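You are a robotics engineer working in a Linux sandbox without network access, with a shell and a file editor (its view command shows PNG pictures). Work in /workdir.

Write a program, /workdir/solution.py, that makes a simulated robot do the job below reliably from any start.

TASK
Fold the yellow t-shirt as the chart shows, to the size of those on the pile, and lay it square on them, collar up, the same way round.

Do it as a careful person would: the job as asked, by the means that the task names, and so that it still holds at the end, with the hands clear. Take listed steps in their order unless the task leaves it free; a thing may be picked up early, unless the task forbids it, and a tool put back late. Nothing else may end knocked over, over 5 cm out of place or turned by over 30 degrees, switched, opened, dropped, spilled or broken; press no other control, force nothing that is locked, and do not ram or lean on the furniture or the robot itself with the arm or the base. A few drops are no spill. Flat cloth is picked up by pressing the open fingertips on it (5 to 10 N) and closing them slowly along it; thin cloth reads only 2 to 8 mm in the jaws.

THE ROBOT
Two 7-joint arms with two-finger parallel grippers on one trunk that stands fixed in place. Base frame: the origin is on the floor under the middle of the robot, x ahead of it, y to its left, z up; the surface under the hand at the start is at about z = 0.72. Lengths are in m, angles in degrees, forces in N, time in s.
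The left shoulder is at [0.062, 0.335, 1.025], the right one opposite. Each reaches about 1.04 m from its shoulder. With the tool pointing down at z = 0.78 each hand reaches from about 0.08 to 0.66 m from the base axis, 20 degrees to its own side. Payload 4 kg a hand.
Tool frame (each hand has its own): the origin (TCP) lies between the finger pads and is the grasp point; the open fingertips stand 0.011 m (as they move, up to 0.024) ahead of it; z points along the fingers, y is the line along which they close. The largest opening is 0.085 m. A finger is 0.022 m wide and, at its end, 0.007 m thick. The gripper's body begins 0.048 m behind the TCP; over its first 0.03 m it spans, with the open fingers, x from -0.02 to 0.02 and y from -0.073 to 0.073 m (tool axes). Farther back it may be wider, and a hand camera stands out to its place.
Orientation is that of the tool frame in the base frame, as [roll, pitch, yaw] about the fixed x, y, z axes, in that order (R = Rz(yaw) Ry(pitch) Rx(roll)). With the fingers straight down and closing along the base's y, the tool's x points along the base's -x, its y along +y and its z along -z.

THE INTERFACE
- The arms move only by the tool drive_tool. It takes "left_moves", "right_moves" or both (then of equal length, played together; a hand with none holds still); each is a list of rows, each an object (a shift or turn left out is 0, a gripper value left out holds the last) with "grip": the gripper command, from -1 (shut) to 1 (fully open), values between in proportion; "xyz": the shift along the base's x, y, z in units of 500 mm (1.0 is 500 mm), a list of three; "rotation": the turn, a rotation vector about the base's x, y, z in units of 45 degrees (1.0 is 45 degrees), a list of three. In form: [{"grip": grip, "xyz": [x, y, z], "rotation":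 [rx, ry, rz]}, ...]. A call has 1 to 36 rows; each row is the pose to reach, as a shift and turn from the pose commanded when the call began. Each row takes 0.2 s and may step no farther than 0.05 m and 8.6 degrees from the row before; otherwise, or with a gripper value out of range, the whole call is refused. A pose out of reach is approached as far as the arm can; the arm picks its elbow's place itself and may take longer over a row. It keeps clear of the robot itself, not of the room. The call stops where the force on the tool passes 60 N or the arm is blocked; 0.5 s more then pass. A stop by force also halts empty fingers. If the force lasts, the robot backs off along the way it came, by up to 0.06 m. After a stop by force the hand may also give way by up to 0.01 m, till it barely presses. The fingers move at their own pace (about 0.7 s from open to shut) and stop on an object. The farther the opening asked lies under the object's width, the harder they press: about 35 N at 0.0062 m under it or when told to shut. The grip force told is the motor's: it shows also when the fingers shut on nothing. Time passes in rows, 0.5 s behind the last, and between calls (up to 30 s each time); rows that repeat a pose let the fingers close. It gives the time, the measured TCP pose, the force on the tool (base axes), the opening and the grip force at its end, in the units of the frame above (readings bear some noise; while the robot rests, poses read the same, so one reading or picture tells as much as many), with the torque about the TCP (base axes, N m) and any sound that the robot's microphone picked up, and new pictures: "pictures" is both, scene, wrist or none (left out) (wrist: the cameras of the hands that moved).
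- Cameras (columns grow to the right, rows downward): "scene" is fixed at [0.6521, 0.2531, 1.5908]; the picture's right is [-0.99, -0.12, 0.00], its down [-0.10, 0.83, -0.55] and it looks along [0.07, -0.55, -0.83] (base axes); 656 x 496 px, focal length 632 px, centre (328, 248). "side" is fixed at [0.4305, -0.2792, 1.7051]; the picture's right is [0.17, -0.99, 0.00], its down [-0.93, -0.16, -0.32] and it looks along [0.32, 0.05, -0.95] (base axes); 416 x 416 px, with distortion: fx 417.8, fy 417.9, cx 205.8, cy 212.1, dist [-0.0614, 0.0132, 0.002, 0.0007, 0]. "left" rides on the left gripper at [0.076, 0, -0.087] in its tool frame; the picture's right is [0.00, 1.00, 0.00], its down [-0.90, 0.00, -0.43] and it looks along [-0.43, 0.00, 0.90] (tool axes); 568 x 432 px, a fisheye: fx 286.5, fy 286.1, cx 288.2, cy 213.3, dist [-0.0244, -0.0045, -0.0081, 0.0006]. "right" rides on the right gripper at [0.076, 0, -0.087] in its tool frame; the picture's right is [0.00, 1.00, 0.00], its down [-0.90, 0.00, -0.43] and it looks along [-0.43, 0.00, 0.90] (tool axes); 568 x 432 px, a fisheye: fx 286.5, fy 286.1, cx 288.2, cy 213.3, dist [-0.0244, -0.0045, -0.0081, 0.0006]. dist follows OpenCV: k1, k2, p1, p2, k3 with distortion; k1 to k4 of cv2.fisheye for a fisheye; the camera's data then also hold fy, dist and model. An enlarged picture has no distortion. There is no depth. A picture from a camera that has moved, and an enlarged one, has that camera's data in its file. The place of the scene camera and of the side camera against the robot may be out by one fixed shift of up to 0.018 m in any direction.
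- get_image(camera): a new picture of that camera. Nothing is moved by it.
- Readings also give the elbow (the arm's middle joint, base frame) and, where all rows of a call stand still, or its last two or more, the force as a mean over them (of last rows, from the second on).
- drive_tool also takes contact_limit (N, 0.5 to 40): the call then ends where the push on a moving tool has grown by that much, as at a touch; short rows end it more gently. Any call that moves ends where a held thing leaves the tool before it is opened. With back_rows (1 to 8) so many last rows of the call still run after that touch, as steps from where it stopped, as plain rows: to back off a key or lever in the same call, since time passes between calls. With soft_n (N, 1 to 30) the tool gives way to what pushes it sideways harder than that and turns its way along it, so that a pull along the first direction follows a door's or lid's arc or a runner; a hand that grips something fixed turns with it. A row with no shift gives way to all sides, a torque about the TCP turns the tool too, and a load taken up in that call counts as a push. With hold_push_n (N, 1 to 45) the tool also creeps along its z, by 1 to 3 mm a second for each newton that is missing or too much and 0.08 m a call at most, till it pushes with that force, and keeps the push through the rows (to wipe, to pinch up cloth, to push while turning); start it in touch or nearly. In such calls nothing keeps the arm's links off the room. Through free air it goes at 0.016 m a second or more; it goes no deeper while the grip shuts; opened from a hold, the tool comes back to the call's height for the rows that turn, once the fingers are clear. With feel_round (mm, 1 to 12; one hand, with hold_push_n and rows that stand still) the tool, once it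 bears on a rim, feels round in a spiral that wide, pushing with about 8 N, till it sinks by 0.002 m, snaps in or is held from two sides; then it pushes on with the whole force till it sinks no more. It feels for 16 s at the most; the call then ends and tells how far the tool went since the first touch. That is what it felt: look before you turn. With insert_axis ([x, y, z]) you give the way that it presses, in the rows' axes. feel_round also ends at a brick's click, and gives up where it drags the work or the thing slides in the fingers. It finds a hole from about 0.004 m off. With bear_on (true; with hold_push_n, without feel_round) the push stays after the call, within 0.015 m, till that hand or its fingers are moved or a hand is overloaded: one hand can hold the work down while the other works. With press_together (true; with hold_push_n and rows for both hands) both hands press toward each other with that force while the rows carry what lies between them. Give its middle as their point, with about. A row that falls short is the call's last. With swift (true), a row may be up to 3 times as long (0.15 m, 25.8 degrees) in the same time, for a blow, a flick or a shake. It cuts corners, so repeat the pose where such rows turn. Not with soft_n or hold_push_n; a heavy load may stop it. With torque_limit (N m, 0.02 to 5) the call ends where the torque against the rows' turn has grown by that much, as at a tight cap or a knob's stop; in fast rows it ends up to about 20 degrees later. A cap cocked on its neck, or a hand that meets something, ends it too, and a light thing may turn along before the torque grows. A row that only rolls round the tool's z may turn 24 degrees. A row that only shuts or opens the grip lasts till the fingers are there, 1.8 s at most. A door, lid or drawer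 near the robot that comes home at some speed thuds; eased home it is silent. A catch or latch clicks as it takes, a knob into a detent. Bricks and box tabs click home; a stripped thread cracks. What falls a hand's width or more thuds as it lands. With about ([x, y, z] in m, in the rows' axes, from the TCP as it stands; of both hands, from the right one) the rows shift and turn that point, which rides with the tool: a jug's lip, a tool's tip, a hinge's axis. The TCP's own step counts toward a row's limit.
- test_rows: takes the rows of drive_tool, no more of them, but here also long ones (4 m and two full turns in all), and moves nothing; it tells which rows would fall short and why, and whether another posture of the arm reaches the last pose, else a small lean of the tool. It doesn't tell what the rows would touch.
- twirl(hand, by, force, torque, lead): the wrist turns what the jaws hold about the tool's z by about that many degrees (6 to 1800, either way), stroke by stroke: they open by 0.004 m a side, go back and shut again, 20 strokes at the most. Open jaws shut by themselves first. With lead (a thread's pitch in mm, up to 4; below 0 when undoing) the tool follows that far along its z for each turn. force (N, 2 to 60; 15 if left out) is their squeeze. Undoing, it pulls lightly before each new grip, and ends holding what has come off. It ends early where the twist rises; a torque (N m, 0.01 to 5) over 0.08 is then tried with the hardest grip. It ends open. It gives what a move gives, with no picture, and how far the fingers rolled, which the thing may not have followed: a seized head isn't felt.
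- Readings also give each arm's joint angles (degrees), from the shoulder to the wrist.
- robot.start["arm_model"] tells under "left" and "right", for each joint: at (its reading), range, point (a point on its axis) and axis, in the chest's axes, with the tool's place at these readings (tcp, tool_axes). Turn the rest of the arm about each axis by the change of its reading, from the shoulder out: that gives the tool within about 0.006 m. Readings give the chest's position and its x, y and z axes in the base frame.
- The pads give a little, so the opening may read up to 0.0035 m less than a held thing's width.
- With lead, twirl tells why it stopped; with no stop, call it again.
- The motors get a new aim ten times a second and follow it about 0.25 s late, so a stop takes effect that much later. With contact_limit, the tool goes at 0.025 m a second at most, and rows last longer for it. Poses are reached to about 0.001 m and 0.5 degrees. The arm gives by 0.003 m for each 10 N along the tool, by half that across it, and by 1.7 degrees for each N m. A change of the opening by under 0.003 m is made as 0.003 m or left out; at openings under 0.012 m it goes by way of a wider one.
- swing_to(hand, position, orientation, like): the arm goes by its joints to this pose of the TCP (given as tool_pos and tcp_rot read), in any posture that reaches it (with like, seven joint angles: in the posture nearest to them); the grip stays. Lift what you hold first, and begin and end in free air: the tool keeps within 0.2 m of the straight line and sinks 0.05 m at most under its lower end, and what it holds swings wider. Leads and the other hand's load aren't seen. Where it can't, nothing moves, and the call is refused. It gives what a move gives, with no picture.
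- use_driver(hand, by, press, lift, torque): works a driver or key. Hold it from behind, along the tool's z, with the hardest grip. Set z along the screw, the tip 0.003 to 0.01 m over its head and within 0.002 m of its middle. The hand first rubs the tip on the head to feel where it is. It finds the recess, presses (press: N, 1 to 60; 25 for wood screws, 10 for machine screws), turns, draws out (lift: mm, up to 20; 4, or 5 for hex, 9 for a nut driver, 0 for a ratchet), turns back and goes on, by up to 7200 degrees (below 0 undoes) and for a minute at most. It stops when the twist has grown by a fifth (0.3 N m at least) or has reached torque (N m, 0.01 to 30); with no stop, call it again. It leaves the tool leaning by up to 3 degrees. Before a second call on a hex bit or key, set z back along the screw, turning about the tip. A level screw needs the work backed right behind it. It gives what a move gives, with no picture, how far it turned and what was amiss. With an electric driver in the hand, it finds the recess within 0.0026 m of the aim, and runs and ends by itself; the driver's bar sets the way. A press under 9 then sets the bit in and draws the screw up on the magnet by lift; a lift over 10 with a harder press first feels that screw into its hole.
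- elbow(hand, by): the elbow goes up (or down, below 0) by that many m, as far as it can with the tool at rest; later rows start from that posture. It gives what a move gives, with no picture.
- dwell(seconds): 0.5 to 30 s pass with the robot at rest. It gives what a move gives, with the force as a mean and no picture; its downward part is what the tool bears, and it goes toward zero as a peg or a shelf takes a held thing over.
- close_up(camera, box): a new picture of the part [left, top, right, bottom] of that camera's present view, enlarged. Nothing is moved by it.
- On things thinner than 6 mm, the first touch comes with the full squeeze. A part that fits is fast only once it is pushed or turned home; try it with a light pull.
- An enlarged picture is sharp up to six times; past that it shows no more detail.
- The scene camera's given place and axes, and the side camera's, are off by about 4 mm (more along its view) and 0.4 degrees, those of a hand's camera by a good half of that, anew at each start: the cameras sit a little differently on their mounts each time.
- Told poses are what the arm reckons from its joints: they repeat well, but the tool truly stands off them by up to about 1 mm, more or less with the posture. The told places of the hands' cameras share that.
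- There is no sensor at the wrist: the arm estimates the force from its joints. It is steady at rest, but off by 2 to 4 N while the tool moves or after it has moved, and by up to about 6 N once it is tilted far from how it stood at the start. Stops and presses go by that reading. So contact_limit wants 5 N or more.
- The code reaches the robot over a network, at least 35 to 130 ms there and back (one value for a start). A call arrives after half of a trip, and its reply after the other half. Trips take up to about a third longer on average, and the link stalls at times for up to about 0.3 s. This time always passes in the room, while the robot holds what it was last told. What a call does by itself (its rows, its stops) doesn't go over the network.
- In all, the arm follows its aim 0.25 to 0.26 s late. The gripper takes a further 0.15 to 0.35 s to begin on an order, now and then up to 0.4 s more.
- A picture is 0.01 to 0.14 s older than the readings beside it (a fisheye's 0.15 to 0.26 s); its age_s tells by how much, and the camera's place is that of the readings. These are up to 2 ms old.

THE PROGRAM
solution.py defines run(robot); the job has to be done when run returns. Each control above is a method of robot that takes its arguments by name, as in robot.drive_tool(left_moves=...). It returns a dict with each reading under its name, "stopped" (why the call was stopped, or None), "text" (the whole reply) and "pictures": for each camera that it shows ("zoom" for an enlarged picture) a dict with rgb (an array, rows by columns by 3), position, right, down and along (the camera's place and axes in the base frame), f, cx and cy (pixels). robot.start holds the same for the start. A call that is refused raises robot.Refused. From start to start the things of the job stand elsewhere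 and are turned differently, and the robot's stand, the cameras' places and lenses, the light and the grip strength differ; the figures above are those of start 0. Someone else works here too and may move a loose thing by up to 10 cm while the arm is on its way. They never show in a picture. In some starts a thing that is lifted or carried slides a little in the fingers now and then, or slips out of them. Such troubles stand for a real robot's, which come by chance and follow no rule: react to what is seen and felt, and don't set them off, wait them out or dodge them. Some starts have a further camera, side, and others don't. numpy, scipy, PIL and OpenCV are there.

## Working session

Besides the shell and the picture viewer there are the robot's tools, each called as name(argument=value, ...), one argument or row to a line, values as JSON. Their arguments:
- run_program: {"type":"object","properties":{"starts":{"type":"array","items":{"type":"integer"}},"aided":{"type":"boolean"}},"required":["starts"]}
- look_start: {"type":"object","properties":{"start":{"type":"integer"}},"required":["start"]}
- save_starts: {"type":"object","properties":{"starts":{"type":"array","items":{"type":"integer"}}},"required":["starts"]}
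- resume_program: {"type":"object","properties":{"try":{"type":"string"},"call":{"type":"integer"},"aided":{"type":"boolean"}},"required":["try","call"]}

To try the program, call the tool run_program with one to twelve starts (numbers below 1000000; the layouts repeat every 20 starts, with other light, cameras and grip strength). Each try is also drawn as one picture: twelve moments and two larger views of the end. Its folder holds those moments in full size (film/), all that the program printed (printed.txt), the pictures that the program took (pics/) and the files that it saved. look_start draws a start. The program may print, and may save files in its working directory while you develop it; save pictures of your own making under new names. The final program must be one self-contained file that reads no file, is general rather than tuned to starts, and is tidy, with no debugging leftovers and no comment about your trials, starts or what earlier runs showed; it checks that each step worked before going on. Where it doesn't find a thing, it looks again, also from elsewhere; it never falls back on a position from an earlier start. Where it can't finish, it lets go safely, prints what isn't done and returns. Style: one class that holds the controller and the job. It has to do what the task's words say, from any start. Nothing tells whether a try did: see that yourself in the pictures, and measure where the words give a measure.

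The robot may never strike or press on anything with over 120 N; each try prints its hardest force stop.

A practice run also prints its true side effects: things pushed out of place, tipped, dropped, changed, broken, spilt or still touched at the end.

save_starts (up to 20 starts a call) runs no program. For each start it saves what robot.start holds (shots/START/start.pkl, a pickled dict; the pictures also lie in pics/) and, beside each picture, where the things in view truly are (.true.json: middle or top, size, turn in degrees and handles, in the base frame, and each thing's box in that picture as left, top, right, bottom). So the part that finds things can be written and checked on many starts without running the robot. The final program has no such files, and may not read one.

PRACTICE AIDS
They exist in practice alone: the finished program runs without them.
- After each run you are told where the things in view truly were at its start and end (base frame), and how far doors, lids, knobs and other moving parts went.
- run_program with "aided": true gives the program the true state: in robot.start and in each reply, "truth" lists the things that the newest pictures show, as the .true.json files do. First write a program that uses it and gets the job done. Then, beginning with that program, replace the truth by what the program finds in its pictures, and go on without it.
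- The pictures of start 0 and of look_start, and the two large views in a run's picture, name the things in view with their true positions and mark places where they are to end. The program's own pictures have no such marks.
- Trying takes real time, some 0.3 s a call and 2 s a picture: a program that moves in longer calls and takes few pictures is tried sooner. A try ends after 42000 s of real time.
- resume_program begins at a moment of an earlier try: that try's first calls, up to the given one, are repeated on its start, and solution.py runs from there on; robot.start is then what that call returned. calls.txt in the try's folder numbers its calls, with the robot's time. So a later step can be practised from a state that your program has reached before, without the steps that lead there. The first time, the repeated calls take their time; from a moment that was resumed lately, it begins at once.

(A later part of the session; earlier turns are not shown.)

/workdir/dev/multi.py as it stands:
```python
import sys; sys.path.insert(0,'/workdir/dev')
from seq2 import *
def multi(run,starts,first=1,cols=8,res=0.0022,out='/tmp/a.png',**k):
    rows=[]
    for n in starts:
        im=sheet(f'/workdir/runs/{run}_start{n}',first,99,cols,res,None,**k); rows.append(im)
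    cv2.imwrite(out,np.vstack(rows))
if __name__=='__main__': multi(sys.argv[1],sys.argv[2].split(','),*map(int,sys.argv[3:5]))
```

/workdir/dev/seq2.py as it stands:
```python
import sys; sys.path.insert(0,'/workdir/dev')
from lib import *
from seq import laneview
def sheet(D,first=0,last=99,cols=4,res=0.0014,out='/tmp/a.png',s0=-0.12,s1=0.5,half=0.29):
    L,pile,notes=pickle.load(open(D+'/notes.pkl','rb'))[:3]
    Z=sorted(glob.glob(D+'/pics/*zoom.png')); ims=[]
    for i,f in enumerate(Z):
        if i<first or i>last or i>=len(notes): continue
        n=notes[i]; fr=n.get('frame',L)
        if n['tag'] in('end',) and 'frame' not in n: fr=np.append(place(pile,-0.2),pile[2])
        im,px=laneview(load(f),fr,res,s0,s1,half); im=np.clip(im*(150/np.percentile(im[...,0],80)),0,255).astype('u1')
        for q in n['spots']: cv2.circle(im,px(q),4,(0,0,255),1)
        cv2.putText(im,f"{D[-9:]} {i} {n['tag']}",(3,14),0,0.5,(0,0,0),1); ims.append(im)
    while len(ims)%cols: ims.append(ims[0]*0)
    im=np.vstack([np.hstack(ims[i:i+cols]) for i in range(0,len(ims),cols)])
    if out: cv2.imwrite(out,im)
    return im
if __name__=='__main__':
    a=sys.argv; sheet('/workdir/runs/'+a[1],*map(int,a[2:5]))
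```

```bash
cd /workdir; for s in 43 49 56 57 40 33 46 51; do echo "=== $s"; grep -v '^ [a-z]' runs/015_start$s/log.txt | grep -v '^GRIPS' | sed 's/ own \[.*//' | cut -c1-200; done
```

```text
=== 43
PILE (.518,-.565,-40.032) EDGE (.509,-.296,-44.675) LANE (.640,-.335,12.000) (-.013,.005,-.016,-.014,.057) SHIRT (.724,-.341)
TRUTH heap open 0.24 top 0.793
HOLD H lay 0 misses 0 match 0.27 area 0.034
HALF 0.114 -> 0.128
TRUTH H open 0.58 top 0.762
HOLD T lay 1 misses 0 match 0.29 area 0.087
HALF 0.161 -> 0.208
TRUTH T open 0.67 top 0.759
HOLD F lay 2 misses 0 match 0.70 area 0.100
HALF 0.137 -> 0.147
SWING [4, 3, 2, 7, 5] (.397,.147)
TRUTH F open 0.89 top 0.747
FIT True (-.022,.006) 2 err 0.0069 hem 0.026
TRUTH smooth_hem open 0.92 top 0.747
EDGES -1 ['(107,138,156,159,158,156,155,185,183,184,131)', '(151,154,157,160,163,165,184,217,214,196,90)'] (.023,.151,.353,.209) hem 0.013
TRUTH side open 0.84 top 0.747
EDGES -1 ['(107,136,155,157,156,154,154,182,181,180,118)', '(102,98,110,117,134,150,204,208,202,148,70)'] (.332,.203) hem 0.017
TRUTH side open 0.71 top 0.754
EDGES -1 ['(107,138,156,158,157,155,155,184,181,182,125)', '(103,100,104,100,98,97,95,93,91,85,74)'] () hem 0.013
EDGES 1 ['(98,130,151,156,156,154,155,185,184,186,138)', '(107,106,107,103,100,98,96,93,90,83,74)'] (.068,.142,.385,.185) hem 0.021
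SETBACK the fingers have missed the cloth
TRUTH side open 0.71 top 0.754
EDGES 1 ['(98,126,152,165,163,161,159,189,182,176,148)', '(101,98,102,101,100,98,96,92,89,83,73)'] (.070,.142,.379,.176) hem 0.020
SETBACK the fingers have missed the cloth
TRUTH side open 0.71 top 0.754
EDGES 1 ['(98,124,151,167,166,163,160,189,180,171,148)', '(97,94,99,99,100,98,96,92,89,83,73)'] (.070,.140,.367,.171) hem 0.019
SETBACK the fingers have missed the cloth
TRUTH side open 0.71 top 0.754
EDGES 1 ['(100,124,152,169,168,164,160,188,175,162,153)', '(93,90,95,97,99,98,95,91,89,82,73)'] (.070,.140,.332,.181) hem 0.018
TRUTH side open 0.55 top 0.762
EDGES 1 ['(92,149,143,126,108,93,83,80,81,84,83)', '(90,88,95,97,98,97,94,91,89,82,73)'] (.064,.152) hem 0.017
TRUTH side open 0.54 top 0.758
EDGES 1 ['(82,136,133,116,98,84,83,81,81,83,82)', '(89,88,95,97,98,97,94,91,88,81,72)'] (.072,.137) hem 0.018
TRUTH side open 0.51 top 0.758
SETBACK a side would not stay folded
PILE (.518,-.565,-40.214) EDGE (.506,-.300,-44.717) LANE (.640,-.335,12.000) (-.013,.005,-.016,-.015,.057) SHIRT (.796,-.292)
TRUTH heap open 0.51 top 0.758
HOLD slide lay 0 misses 0 match 0.41 area 0.074
TRUTH slide open 0.52 top 0.754
HOLD slide lay 1 misses 0 match 0.41 area 0.076
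TRUTH slide open 0.52 top 0.754
HOLD slide lay 2 misses 0 match 0.42 area 0.075
TRUTH slide open 0.52 top 0.754
HOLD slide lay 3 misses 0 match 0.41 area 0.076
TRUTH slide open 0.52 top 0.754
HOLD slide lay 4 misses 0 match 0.41 area 0.076
TRUTH slide open 0.52 top 0.754
HOLD slide lay 5 misses 0 match 0.42 area 0.076
TRUTH slide open 0.52 top 0.754
HOLD slide lay 6 misses 0 match 0.41 area 0.076
TRUTH slide open 0.52 top 0.754
HOLD slide lay 7 misses 0 match 0.41 area 0.076
TRUTH slide open 0.52 top 0.754
HOLD slide lay 8 misses 0 match 0.41 area 0.076
TRUTH slide open 0.52 top 0.754
HOLD slide lay 9 misses 0 match 0.41 area 0.076
TRUTH slide open 0.52 top 0.754
HOLD slide lay 10 misses 0 match 0.41 area 0.076
TRUTH slide open 0.52 top 0.754
HOLD slide lay 11 misses 0 match 0.41 area 0.076
TRUTH slide open 0.52 top 0.754
HOLD slide lay 12 misses 0 match 0.41 area 0.076
TRUTH slide open 0.52 top 0.754
HOLD slide lay 13 misses 0 match 0.41 area 0.076
TRUTH slide open 0.52 top 0.754
SETBACK the shirt would not lie flat
PILE (.518,-.564,-40.338) EDGE (.501,-.305,-44.705) LANE (.640,-.335,12.000) (-.013,.005,-.016,-.015,.057) SHIRT (.780,-.293)
TRUTH heap open 0.52 top 0.754
HOLD slide lay 0 misses 0 match 0.41 area 0.075
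TRUTH slide open 0.52 top 0.754
HOLD slide lay 1 misses 0 match 0.41 area 0.076
TIMEUP
=== 49
PILE (.706,.076,19.666) EDGE (.528,.296,.094) LANE (.525,.385,.000) (-.011,.012,.017,-.008,-.010) SHIRT (.729,.417)
TRUTH heap open 0.24 top 0.793
HOLD slide lay 0 misses 0 match 0.27 area 0.035
TRUTH slide open 0.26 top 0.779
HOLD H lay 1 misses 0 match 0.27 area 0.037
HALF 0.116 -> 0.128
TRUTH H open 0.57 top 0.765
HOLD T lay 2 misses 0 match 0.24 area 0.085
HALF 0.166 -> 0.197
TRUTH T open 0.61 top 0.775
HOLD F lay 3 misses 0 match 0.61 area 0.093
SETBACK the fingers have missed the cloth
TRUTH let_go open 0.61 top 0.775
HOLD F lay 4 misses 1 match 0.59 area 0.095
HALF 0.134 -> 0.137
SWING [4, 3, 2, 6, 5] (.397,.137)
TRUTH F open 0.89 top 0.759
FIT True (-.023,-.005) 5 err 0.0083 hem 0.023
EDGES -1 ['(46,154,156,156,155,153,151,189,192,165,135)', '(145,155,156,158,158,159,160,215,234,191,80)'] (.028,.153,.344,.234) hem 0.021
TRUTH side open 0.69 top 0.759
EDGES -1 ['(68,153,155,154,153,152,149,189,190,165,131)', '(91,91,90,91,91,90,88,89,91,91,80)'] () hem 0.017
EDGES 1 ['(44,154,155,154,152,151,148,185,188,162,136)', '(90,90,91,92,92,91,89,91,93,94,85)'] (.049,.154,.340,.188) hem 0.019
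TRUTH side open 0.55 top 0.762
EDGES 1 ['(80,117,118,112,108,104,100,94,95,96,92)', '(88,88,90,90,90,91,89,90,94,94,85)'] (.055,.118) hem 0.019
TRUTH side open 0.54 top 0.763
EDGES 1 ['(65,103,107,107,106,104,100,96,96,96,92)', '(84,86,88,89,90,90,88,90,92,93,85)'] () hem 0.019
STRIP (.729,.406,4.158) (.419,.191) over (10,2,13,4)
COLLAR (.008,.015)
TRUTH hem open 0.27 top 0.762
PACKET (.678,.421,10.158) (.209,.195) over (4,5,13,3)
TRUTH yaw open 0.28 top 0.761
PACKET (.691,.366,175.000) (.211,.196) over (2,5,12,4)
PILE2 (.698,.081,19.607)
TRANSFER r (.064,-.075) h0.012 f90 s(21,24) l (.081,.077) h0.012 f90 s(-6,-17)
OVER (40,32,3,10) False
TRUTH end open 0.32 top 0.813
STACK end centre (-.029,-.028) corners ['(.089,.099)', '(-.142,.023)', '(-.111,-.105)', '(.126,-.067)'] neck (-.019,-.108) {'top_z': 0.813, 'lies_open': 0.32} [('(.003,-.001)', -1), ('(.015,-.007)', -
END 64 min
=== 56
PILE (.731,.114,1.292) EDGE (.477,.301,-.247) LANE (.480,.435,.000) (-.003,.016,-.006,-.003,-.005) SHIRT (1.327,.360)
  !! ['(1.177,.360,1.050)', '(.549,-.102,1.040)'] None | left hand out of reach, approached as far as the arm can: row 9 (row 9: joint 4 at its end (1 is at the shoulder); short by 0.046 m and 3.0 deg
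SETBACK an arm fell short
  !! ['(.885,.478,1.124)', '(.505,-.004,1.114)'] None | left hand out of reach, approached as far as the arm can: row 4 (row 4: joint 4 at its end (1 is at the shoulder); short by 0.005 m and 0.0 degr
PILE (.730,.114,1.582) EDGE (.476,.281,-.242) LANE (.480,.435,.000) (-.003,.016,-.006,-.003,-.005) SHIRT (1.325,.360)
  !! ['(1.176,.360,1.050)', '(.549,-.102,1.040)'] None | left hand out of reach, approached as far as the arm can: row 9 (row 9: joint 4 at its end (1 is at the shoulder); short by 0.046 m and 3.0 deg
SETBACK an arm fell short
  !! ['(.884,.477,1.123)', '(.505,-.004,1.115)'] None | left hand out of reach, approached as far as the arm can: row 4 (row 4: joint 4 at its end (1 is at the shoulder); short by 0.005 m and 0.0 degr
PILE (.731,.115,1.258) EDGE (.476,.287,-.208) LANE (.480,.435,.000) (-.003,.016,-.006,-.003,-.005) SHIRT (1.326,.360)
  !! ['(1.176,.360,1.050)', '(.549,-.102,1.040)'] None | left hand out of reach, approached as far as the arm can: row 9 (row 9: joint 4 at its end (1 is at the shoulder); short by 0.046 m and 3.0 deg
SETBACK an arm fell short
  !! ['(.885,.477,1.123)', '(.505,-.004,1.114)'] None | left hand out of reach, approached as far as the arm can: row 4 (row 4: joint 4 at its end (1 is at the shoulder); short by 0.005 m and 0.0 degr
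PILE (.729,.114,1.490) EDGE (.475,.282,-.168) LANE (.475,.435,.000) (.001,.020,-.004,-.006,-.005) SHIRT (.673,.356)
TRUTH heap open 0.24 top 0.793
HOLD H lay 0 misses 0 match 0.27 area 0.035
HALF 0.103 -> 0.107
TRUTH H open 0.49 top 0.775
HOLD T lay 1 misses 0 match 0.38 area 0.073
HALF 0.153 -> 0.210
TRUTH T open 0.69 top 0.76
HOLD F lay 2 misses 0 match 0.78 area 0.107
HALF 0.143 -> 0.152
SWING [4, 3, 2, 7, 6] (.427,.152)
TRUTH F open 0.87 top 0.753
FIT False (-.026,.021) -6 err 0.0093 hem 0.034
HOLD F lay 3 misses 0 match 0.85 area 0.134
HALF 0.144 -> 0.156
SWING [4, 3, 2, 7, 6] (.427,.156)
TRUTH F open 0.91 top 0.748
FIT True (.005,.010) 3 err 0.0065 hem 0.009
EDGES -1 ['(165,160,155,155,155,156,182,184,180,174,110)', '(155,157,160,162,164,166,170,207,223,189,95)'] (.021,.156,.347,.221) hem 0.009
TRUTH side open 0.67 top 0.757
EDGES -1 ['(161,158,153,155,155,155,178,184,180,176,118)', '(85,81,80,80,78,78,76,76,75,72,69)'] () hem 0.010
EDGES 1 ['(159,160,153,154,154,154,157,183,179,174,124)', '(85,81,80,80,80,79,77,77,76,74,71)'] (.038,.162,.373,.177) hem 0.013
TRUTH side open 0.59 top 0.757
EDGES 1 ['(98,99,103,106,108,115,163,165,170,166,114)', '(85,81,80,80,80,79,79,78,78,75,73)'] (.372,.171) hem 0.012
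TRUTH side open 0.52 top 0.759
EDGES 1 ['(98,99,105,107,108,108,107,107,110,92,86)', '(83,79,80,80,80,79,77,76,76,72,69)'] () hem 0.012
STRIP (.699,.472,4.653) (.425,.184) over (5,1,11,3)
COLLAR (-.004,.004)
TRUTH hem open 0.27 top 0.765
PACKET (.644,.467,5.153) (.211,.189) over (4,1,9,4)
TRUTH yaw open 0.27 top 0.757
PACKET (.647,.398,180.000) (.212,.194) over (4,4,10,4)
PILE2 (.735,.115,1.021)
TRANSFER r (.059,-.067) h0.012 f90 s(16,30) l (.077,.081) h0.012 f90 s(12,-15)
OVER (78,-1,-7,80) False
TRUTH end open 0.41 top 0.816
STACK end centre (-.067,.057) corners ['(-.111,.229)', '(-.216,.128)', '(.075,-.095)', '(.107,.073)'] neck (-.153,.192) {'top_z': 0.816, 'lies_open': 0.41} [('(.003,-.001)', 0), ('(.013,-.009)', -3)]
OVER (80,-3,-9,82) False
TRUTH end open 0.41 top 0.814
STACK end centre (-.072,.061) corners ['(-.111,.229)', '(-.216,.128)', '(.065,-.092)', '(.098,.081)'] neck (-.153,.192) {'top_z': 0.814, 'lies_open': 0.41} [('(.003,-.001)', 0), ('(.013,-.009)', -3)]
END 66 min
=== 57
PILE (.499,-.423,-55.309) EDGE (.517,-.152,-44.822) LANE (.640,-.265,16.000) (.026,.057,.035,.027,.059) SHIRT (.647,-.207)
TRUTH heap open 0.24 top 0.793
HOLD H lay 0 misses 0 match 0.28 area 0.033
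HALF 0.112 -> 0.125
TRUTH H open 0.63 top 0.76
HOLD T lay 1 misses 0 match 0.27 area 0.092
HALF 0.143 -> 0.179
TRUTH T open 0.72 top 0.759
HOLD F lay 2 misses 0 match 0.68 area 0.107
HALF 0.133 -> 0.140
SWING [4, 3, 2, 7, 6] (.437,.140)
TRUTH F open 0.9 top 0.744
FIT True (-.012,-.018) 2 err 0.0089 hem 0.026
TRUTH smooth_hem open 0.93 top 0.744
EDGES -1 ['(149,153,152,153,156,157,160,198,200,194,144)', '(152,152,152,154,156,158,160,208,197,182,92)'] (.030,.152,.341,.197) hem 0.020
TRUTH side open 0.86 top 0.746
EDGES -1 ['(147,152,150,152,155,157,158,197,198,191,135)', '(89,108,119,130,138,147,197,197,188,144,76)'] (.117,.126,.336,.189) hem 0.022
TRUTH side open 0.81 top 0.75
EDGES -1 ['(151,154,152,154,157,157,159,197,197,191,135)', '(80,82,82,104,121,171,186,182,166,114,64)'] (.317,.181) hem 0.021
TRUTH side open 0.7 top 0.754
EDGES -1 ['(151,155,152,154,157,158,159,197,197,191,135)', '(80,85,80,91,90,91,87,85,81,78,64)'] () hem 0.020
EDGES 1 ['(-6,156,152,153,155,155,154,195,191,186,143)', '(77,83,82,91,92,94,91,90,88,86,74)'] (.051,.156,.387,.184) hem 0.026
TRUTH side open 0.52 top 0.754
EDGES 1 ['(76,100,98,96,96,95,93,92,89,86,83)', '(78,84,82,91,92,94,91,91,88,86,74)'] () hem 0.022
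STRIP (.785,-.223,23.884) (.410,.183) over (19,5,16,4)
SETBACK reach the right hand has no room to pinch the cloth ['work', 'fold', 'fold_hem', 'end_grips', 'straddles', 'straddle']
PILE (.499,-.423,-55.410) EDGE (.515,-.154,-44.785) LANE (.640,-.265,16.000) (.026,.057,.035,.027,.059) SHIRT (.786,-.226)
TRUTH heap open 0.52 top 0.754
HOLD H lay 0 misses 0 match 0.40 area 0.073
HALF 0.209 -> 0.200
TRUTH H open 0.46 top 0.756
HOLD T lay 1 misses 0 match 0.40 area 0.066
SETBACK the fingers have missed the cloth
TRUTH let_go open 0.48 top 0.756
HOLD T lay 2 misses 1 match 0.34 area 0.068
HALF 0.212 -> 0.210
TRUTH T open 0.57 top 0.751
HOLD F lay 3 misses 0 match 0.53 area 0.083
HALF 0.163 -> 0.170
SWING [4, 3, 2, 7, 6] (.427,.170)
TRUTH F open 0.95 top 0.749
FIT False (.103,-.220) 60 err 0.0114 hem 0.017
HOLD T lay 4 misses 0 match 0.79 area 0.140
HALF 0.180 -> 0.177
TRUTH T open 0.8 top 0.774
FIT False (.025,.006) -7 err 0.0087 hem 0.061
HOLD F lay 5 misses 0 match 0.76 area 0.118
HALF 0.139 -> 0.145
SWING [5, 3, 2, 7, 6] (.437,.145)
TRUTH F open 0.89 top 0.755
FIT True (.004,-.008) 0 err 0.0058 hem 0.010
EDGES -1 ['(154,154,156,157,158,157,158,182,187,180,91)', '(153,156,156,156,155,155,170,180,175,165,95)'] (.026,.154,.366,.167) hem 0.010
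TIMEUP
=== 40
PILE (.698,-.447,-13.633) EDGE (.489,-.196,.347) LANE (.535,.000,.000) (.132,.171,.182,.041,.124) SHIRT (.672,-.122)
TRUTH heap open 0.24 top 0.793
HOLD H lay 0 misses 0 match 0.28 area 0.035
HALF 0.116 -> 0.127
TRUTH H open 0.68 top 0.757
HOLD T lay 1 misses 0 match 0.31 area 0.104
HALF 0.173 -> 0.209
TRUTH T open 0.67 top 0.761
HOLD F lay 2 misses 0 match 0.60 area 0.102
HALF 0.130 -> 0.134
SWING [2, 3, 2, 7, 6] (.447,.134)
TRUTH F open 0.87 top 0.755
FIT True (-.007,.001) 0 err 0.0072 hem 0.020
EDGES -1 ['(152,155,155,155,154,154,154,175,181,174,134)', '(136,153,157,159,162,162,163,179,193,186,90)'] (.040,.153,.366,.196) hem 0.020
TRUTH side open 0.79 top 0.755
EDGES -1 ['(152,155,153,155,154,154,152,175,181,174,126)', '(80,87,99,113,120,136,159,183,189,136,64)'] (.338,.189) hem 0.017
TRUTH side open 0.7 top 0.758
EDGES -1 ['(150,153,151,153,152,152,150,173,179,172,126)', '(82,91,97,103,106,104,100,95,89,84,72)'] () hem 0.017
EDGES 1 ['(140,152,152,154,154,154,152,177,183,177,141)', '(78,88,94,102,104,102,98,94,87,81,69)'] (.040,.150,.386,.177) hem 0.022
TRUTH side open 0.62 top 0.757
EDGES 1 ['(92,94,96,104,116,124,146,177,181,175,123)', '(78,88,92,100,102,100,96,92,85,77,65)'] (.374,.177) hem 0.019
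TRUTH side open 0.55 top 0.757
EDGES 1 ['(92,96,98,104,106,108,106,101,105,95,85)', '(78,88,94,102,104,102,98,92,85,77,65)'] () hem 0.017
STRIP (.748,.004,.549) (.415,.199) over (2,8,14,5)
COLLAR (.005,.014)
TRUTH hem open 0.27 top 0.76
PACKET (.702,.010,6.049) (.211,.193) over (4,8,6,10)
  !! ['(.657,-.002,.774)'] stopped in row 2 (left hand): the held thing left the tool; the commanded pose is now the measured one | left joints allow a turn about the tool's z of: [330.0, -50.0] stopp
TRUTH yaw open 0.27 top 0.759
PACKET (.668,.002,180.000) (.210,.196) over (2,8,6,6)
PILE2 (.700,-.448,-14.250)
TRANSFER l (.055,.070) h0.047 f-90 s(54,-42) r (.067,-.070) h0.012 f-90 s(7,11)
OVER (51,15,7,10) False
TRUTH end open 0.32 top 0.806
STACK end centre (-.031,-.014) corners ['(-.159,.027)', '(-.138,-.077)', '(.102,-.079)', '(.099,.097)'] neck (-.009,-.091) {'top_z': 0.806, 'lies_open': 0.32} [('(-.007,.001)', -1), ('(.003,-.008)', -
END 59 min
=== 33
PILE (.448,-.528,-56.530) EDGE (.534,-.139,-44.867) LANE (.605,-.305,20.000) (.061,.093,.025,.023,.056) SHIRT (.701,-.236)
TRUTH heap open 0.24 top 0.793
HOLD H lay 0 misses 0 match 0.28 area 0.034
HALF 0.113 -> 0.121
TRUTH H open 0.58 top 0.765
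HOLD T lay 1 misses 0 match 0.29 area 0.086
HALF 0.133 -> 0.164
TRUTH T open 0.72 top 0.756
HOLD F lay 2 misses 0 match 0.49 area 0.108
HALF 0.123 -> 0.139
SWING [5, 3, 2, 7, 6] (.447,.139)
TRUTH F open 0.9 top 0.752
FIT True (-.001,.001) 3 err 0.0076 hem 0.018
EDGES -1 ['(152,154,156,157,158,158,169,195,196,186,131)', '(153,154,156,159,160,162,162,190,192,183,91)'] (.033,.153,.372,.186) hem 0.018
TRUTH side open 0.72 top 0.76
EDGES -1 ['(150,153,155,156,157,156,169,194,195,182,126)', '(103,148,126,105,85,83,80,80,80,78,74)'] (.050,.148) hem 0.019
TRUTH side open 0.7 top 0.759
EDGES -1 ['(149,152,153,154,155,155,172,192,194,180,122)', '(86,91,92,91,91,86,82,80,79,77,74)'] () hem 0.017
EDGES 1 ['(142,152,154,155,156,155,159,194,195,189,138)', '(18,90,91,90,90,86,82,79,78,76,73)'] (.044,.151,.371,.193) hem 0.026
TRUTH side open 0.54 top 0.763
EDGES 1 ['(38,154,142,125,106,92,88,84,83,82,80)', '(29,90,91,90,90,87,82,80,78,77,74)'] (.059,.152) hem 0.026
TRUTH side open 0.5 top 0.76
EDGES 1 ['(64,99,97,92,93,91,87,83,82,81,78)', '(59,89,91,90,91,87,84,81,79,78,75)'] () hem 0.025
STRIP (.809,-.216,22.823) (.415,.177) over (1,4,11,8)
COLLAR (.010,-.023)
TRUTH hem open 0.26 top 0.763
PACKET (.767,-.255,19.823) (.207,.183) over (1,1,6,2)
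TRUTH yaw open 0.26 top 0.761
PACKET (.669,-.254,193.000) (.206,.183) over (1,3,8,3)
PILE2 (.450,-.515,-56.116)
TRANSFER l (.049,.073) h0.046 f-90 s(57,-17) r (.073,-.070) h0.012 f-90 s(-9,13)
OVER (62,1,-4,107) False
TRUTH end open 0.4 top 0.8
STACK end centre (-.051,.075) corners ['(-.080,.234)', '(-.192,.171)', '(.088,-.096)', '(.113,.081)'] neck (-.128,.204) {'top_z': 0.8, 'lies_open': 0.4} [('(.001,.002)', 2), ('(.012,-.009)', -3)]
END 62 min
=== 46
PILE (.666,-.300,21.083) EDGE (.481,-.036,.162) LANE (.550,.075,8.000) (.066,.106,.116,.043,.078) SHIRT (.652,-.071)
TRUTH heap open 0.24 top 0.793
HOLD H lay 0 misses 0 match 0.27 area 0.035
HALF 0.115 -> 0.125
TRUTH H open 0.71 top 0.761
HOLD T lay 1 misses 0 match 0.33 area 0.105
HALF 0.169 -> 0.193
TRUTH T open 0.7 top 0.761
HOLD F lay 2 misses 0 match 0.70 area 0.104
HALF 0.138 -> 0.138
SWING [4, 3, 2, 7, 6] (.447,.138)
TRUTH F open 0.89 top 0.754
FIT True (-.004,-.014) 1 err 0.0079 hem 0.018
EDGES -1 ['(153,153,156,158,157,157,156,182,181,169,150)', '(150,156,155,157,158,162,166,198,191,180,94)'] (.033,.156,.360,.185) hem 0.018
TRUTH side open 0.69 top 0.754
EDGES -1 ['(151,151,153,155,156,156,155,182,181,153,146)', '(86,91,93,91,90,89,86,83,82,82,81)'] () hem 0.017
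EDGES 1 ['(103,153,154,156,156,156,154,178,181,174,149)', '(81,89,92,91,89,89,86,84,84,84,84)'] (.044,.154,.363,.177) hem 0.022
TRUTH side open 0.55 top 0.766
EDGES 1 ['(91,96,96,100,104,106,105,103,102,103,102)', '(83,88,89,89,89,89,86,85,85,85,84)'] () hem 0.017
STRIP (.767,.103,10.463) (.420,.188) over (6,2,14,4)
COLLAR (.003,.017)
TRUTH hem open 0.27 top 0.761
PACKET (.712,.107,14.963) (.205,.190) over (2,1,8,4)
  !! ['(.653,.007,.774)'] stopped in row 2 (left hand): the held thing left the tool; the commanded pose is now the measured one | left joints allow a turn about the tool's z of: [330.0, -60.0] stoppe
TRUTH yaw open 0.27 top 0.761
PACKET (.645,.009,183.000) (.209,.189) over (3,2,7,2)
PILE2 (.665,-.297,20.545)
TRANSFER l (.076,.077) h0.012 f-90 s(-4,-37) r (.062,-.074) h0.012 f-90 s(6,7)
OVER (65,43,-3,-1) False
TRUTH end open 0.33 top 0.81
STACK end centre (-.040,-.014) corners ['(.096,.090)', '(-.172,.069)', '(-.075,-.110)', '(.103,-.077)'] neck (-.033,-.093) {'top_z': 0.81, 'lies_open': 0.33} [('(.000,.003)', -1), ('(.012,-.003)', -3)
OVER (65,41,-4,-1) False
TRUTH end open 0.34 top 0.811
STACK end centre (-.043,-.015) corners ['(.095,.092)', '(-.173,.071)', '(-.077,-.110)', '(.103,-.077)'] neck (-.040,-.091) {'top_z': 0.811, 'lies_open': 0.34} [('(.000,.003)', -1), ('(.012,-.003)', -3
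END 59 min
=== 51
PILE (.718,-.112,19.040) EDGE (.479,.200,.231) LANE (.510,.275,.000) (.059,.086,.119,.025,.037) SHIRT (.662,.235)
TRUTH heap open 0.24 top 0.793
HOLD H lay 0 misses 0 match 0.27 area 0.034
HALF 0.114 -> 0.123
TRUTH H open 0.62 top 0.771
HOLD T lay 1 misses 0 match 0.36 area 0.090
HALF 0.162 -> 0.177
TRUTH T open 0.57 top 0.755
HOLD F lay 2 misses 0 match 0.53 area 0.084
HALF 0.139 -> 0.149
SWING [4, 3, 2, 7, 6] (.447,.149)
TRUTH F open 0.89 top 0.754
FIT True (-.002,-.013) 3 err 0.0044 hem 0.015
EDGES -1 ['(152,150,154,157,159,157,155,186,180,170,105)', '(151,151,155,158,158,156,161,205,191,167,91)'] (.026,.151,.338,.193) hem 0.015
TRUTH side open 0.69 top 0.757
EDGES -1 ['(152,150,154,157,159,157,155,184,180,170,101)', '(91,93,93,90,89,84,82,81,81,81,73)'] () hem 0.015
EDGES 1 ['(145,150,153,156,155,154,151,180,175,164,103)', '(90,93,94,91,92,87,87,86,87,88,80)'] (.042,.151,.369,.169) hem 0.017
TRUTH side open 0.53 top 0.757
EDGES 1 ['(96,100,101,100,101,100,97,94,93,93,91)', '(88,91,92,91,90,87,87,86,87,87,80)'] () hem 0.014
STRIP (.730,.282,3.796) (.414,.186) over (8,5,12,3)
COLLAR (.012,.001)
TRUTH hem open 0.27 top 0.759
PACKET (.685,.280,6.796) (.207,.187) over (1,4,8,5)
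TRUTH yaw open 0.27 top 0.76
PACKET (.642,.154,177.500) (.211,.188) over (3,3,9,4)
PILE2 (.713,-.110,19.215)
TRANSFER l (.081,.077) h0.012 f-90 s(-5,-33) r (.065,-.071) h0.012 f-90 s(14,5)
OVER (75,16,-3,18) False
TRUTH end open 0.35 top 0.834
STACK end centre (-.059,.007) corners ['(.099,.097)', '(-.113,.091)', '(-.183,-.063)', '(.102,-.081)'] neck (-.151,-.028) {'top_z': 0.834, 'lies_open': 0.35} [('(.001,.003)', 0), ('(.013,-.003)', -3)]
OVER (79,6,-5,19) False
TRUTH end open 0.35 top 0.817
STACK end centre (-.065,.011) corners ['(.103,.096)', '(-.128,.089)', '(-.188,-.068)', '(.099,-.070)'] neck (-.154,-.030) {'top_z': 0.817, 'lies_open': 0.35} [('(.001,.003)', 0), ('(.013,-.003)', -3)]
END 61 min
```

```bash
cd /workdir; python3 dev/multi.py 015 49,40,33,46,51 3 8
```

```text
(no output)
```

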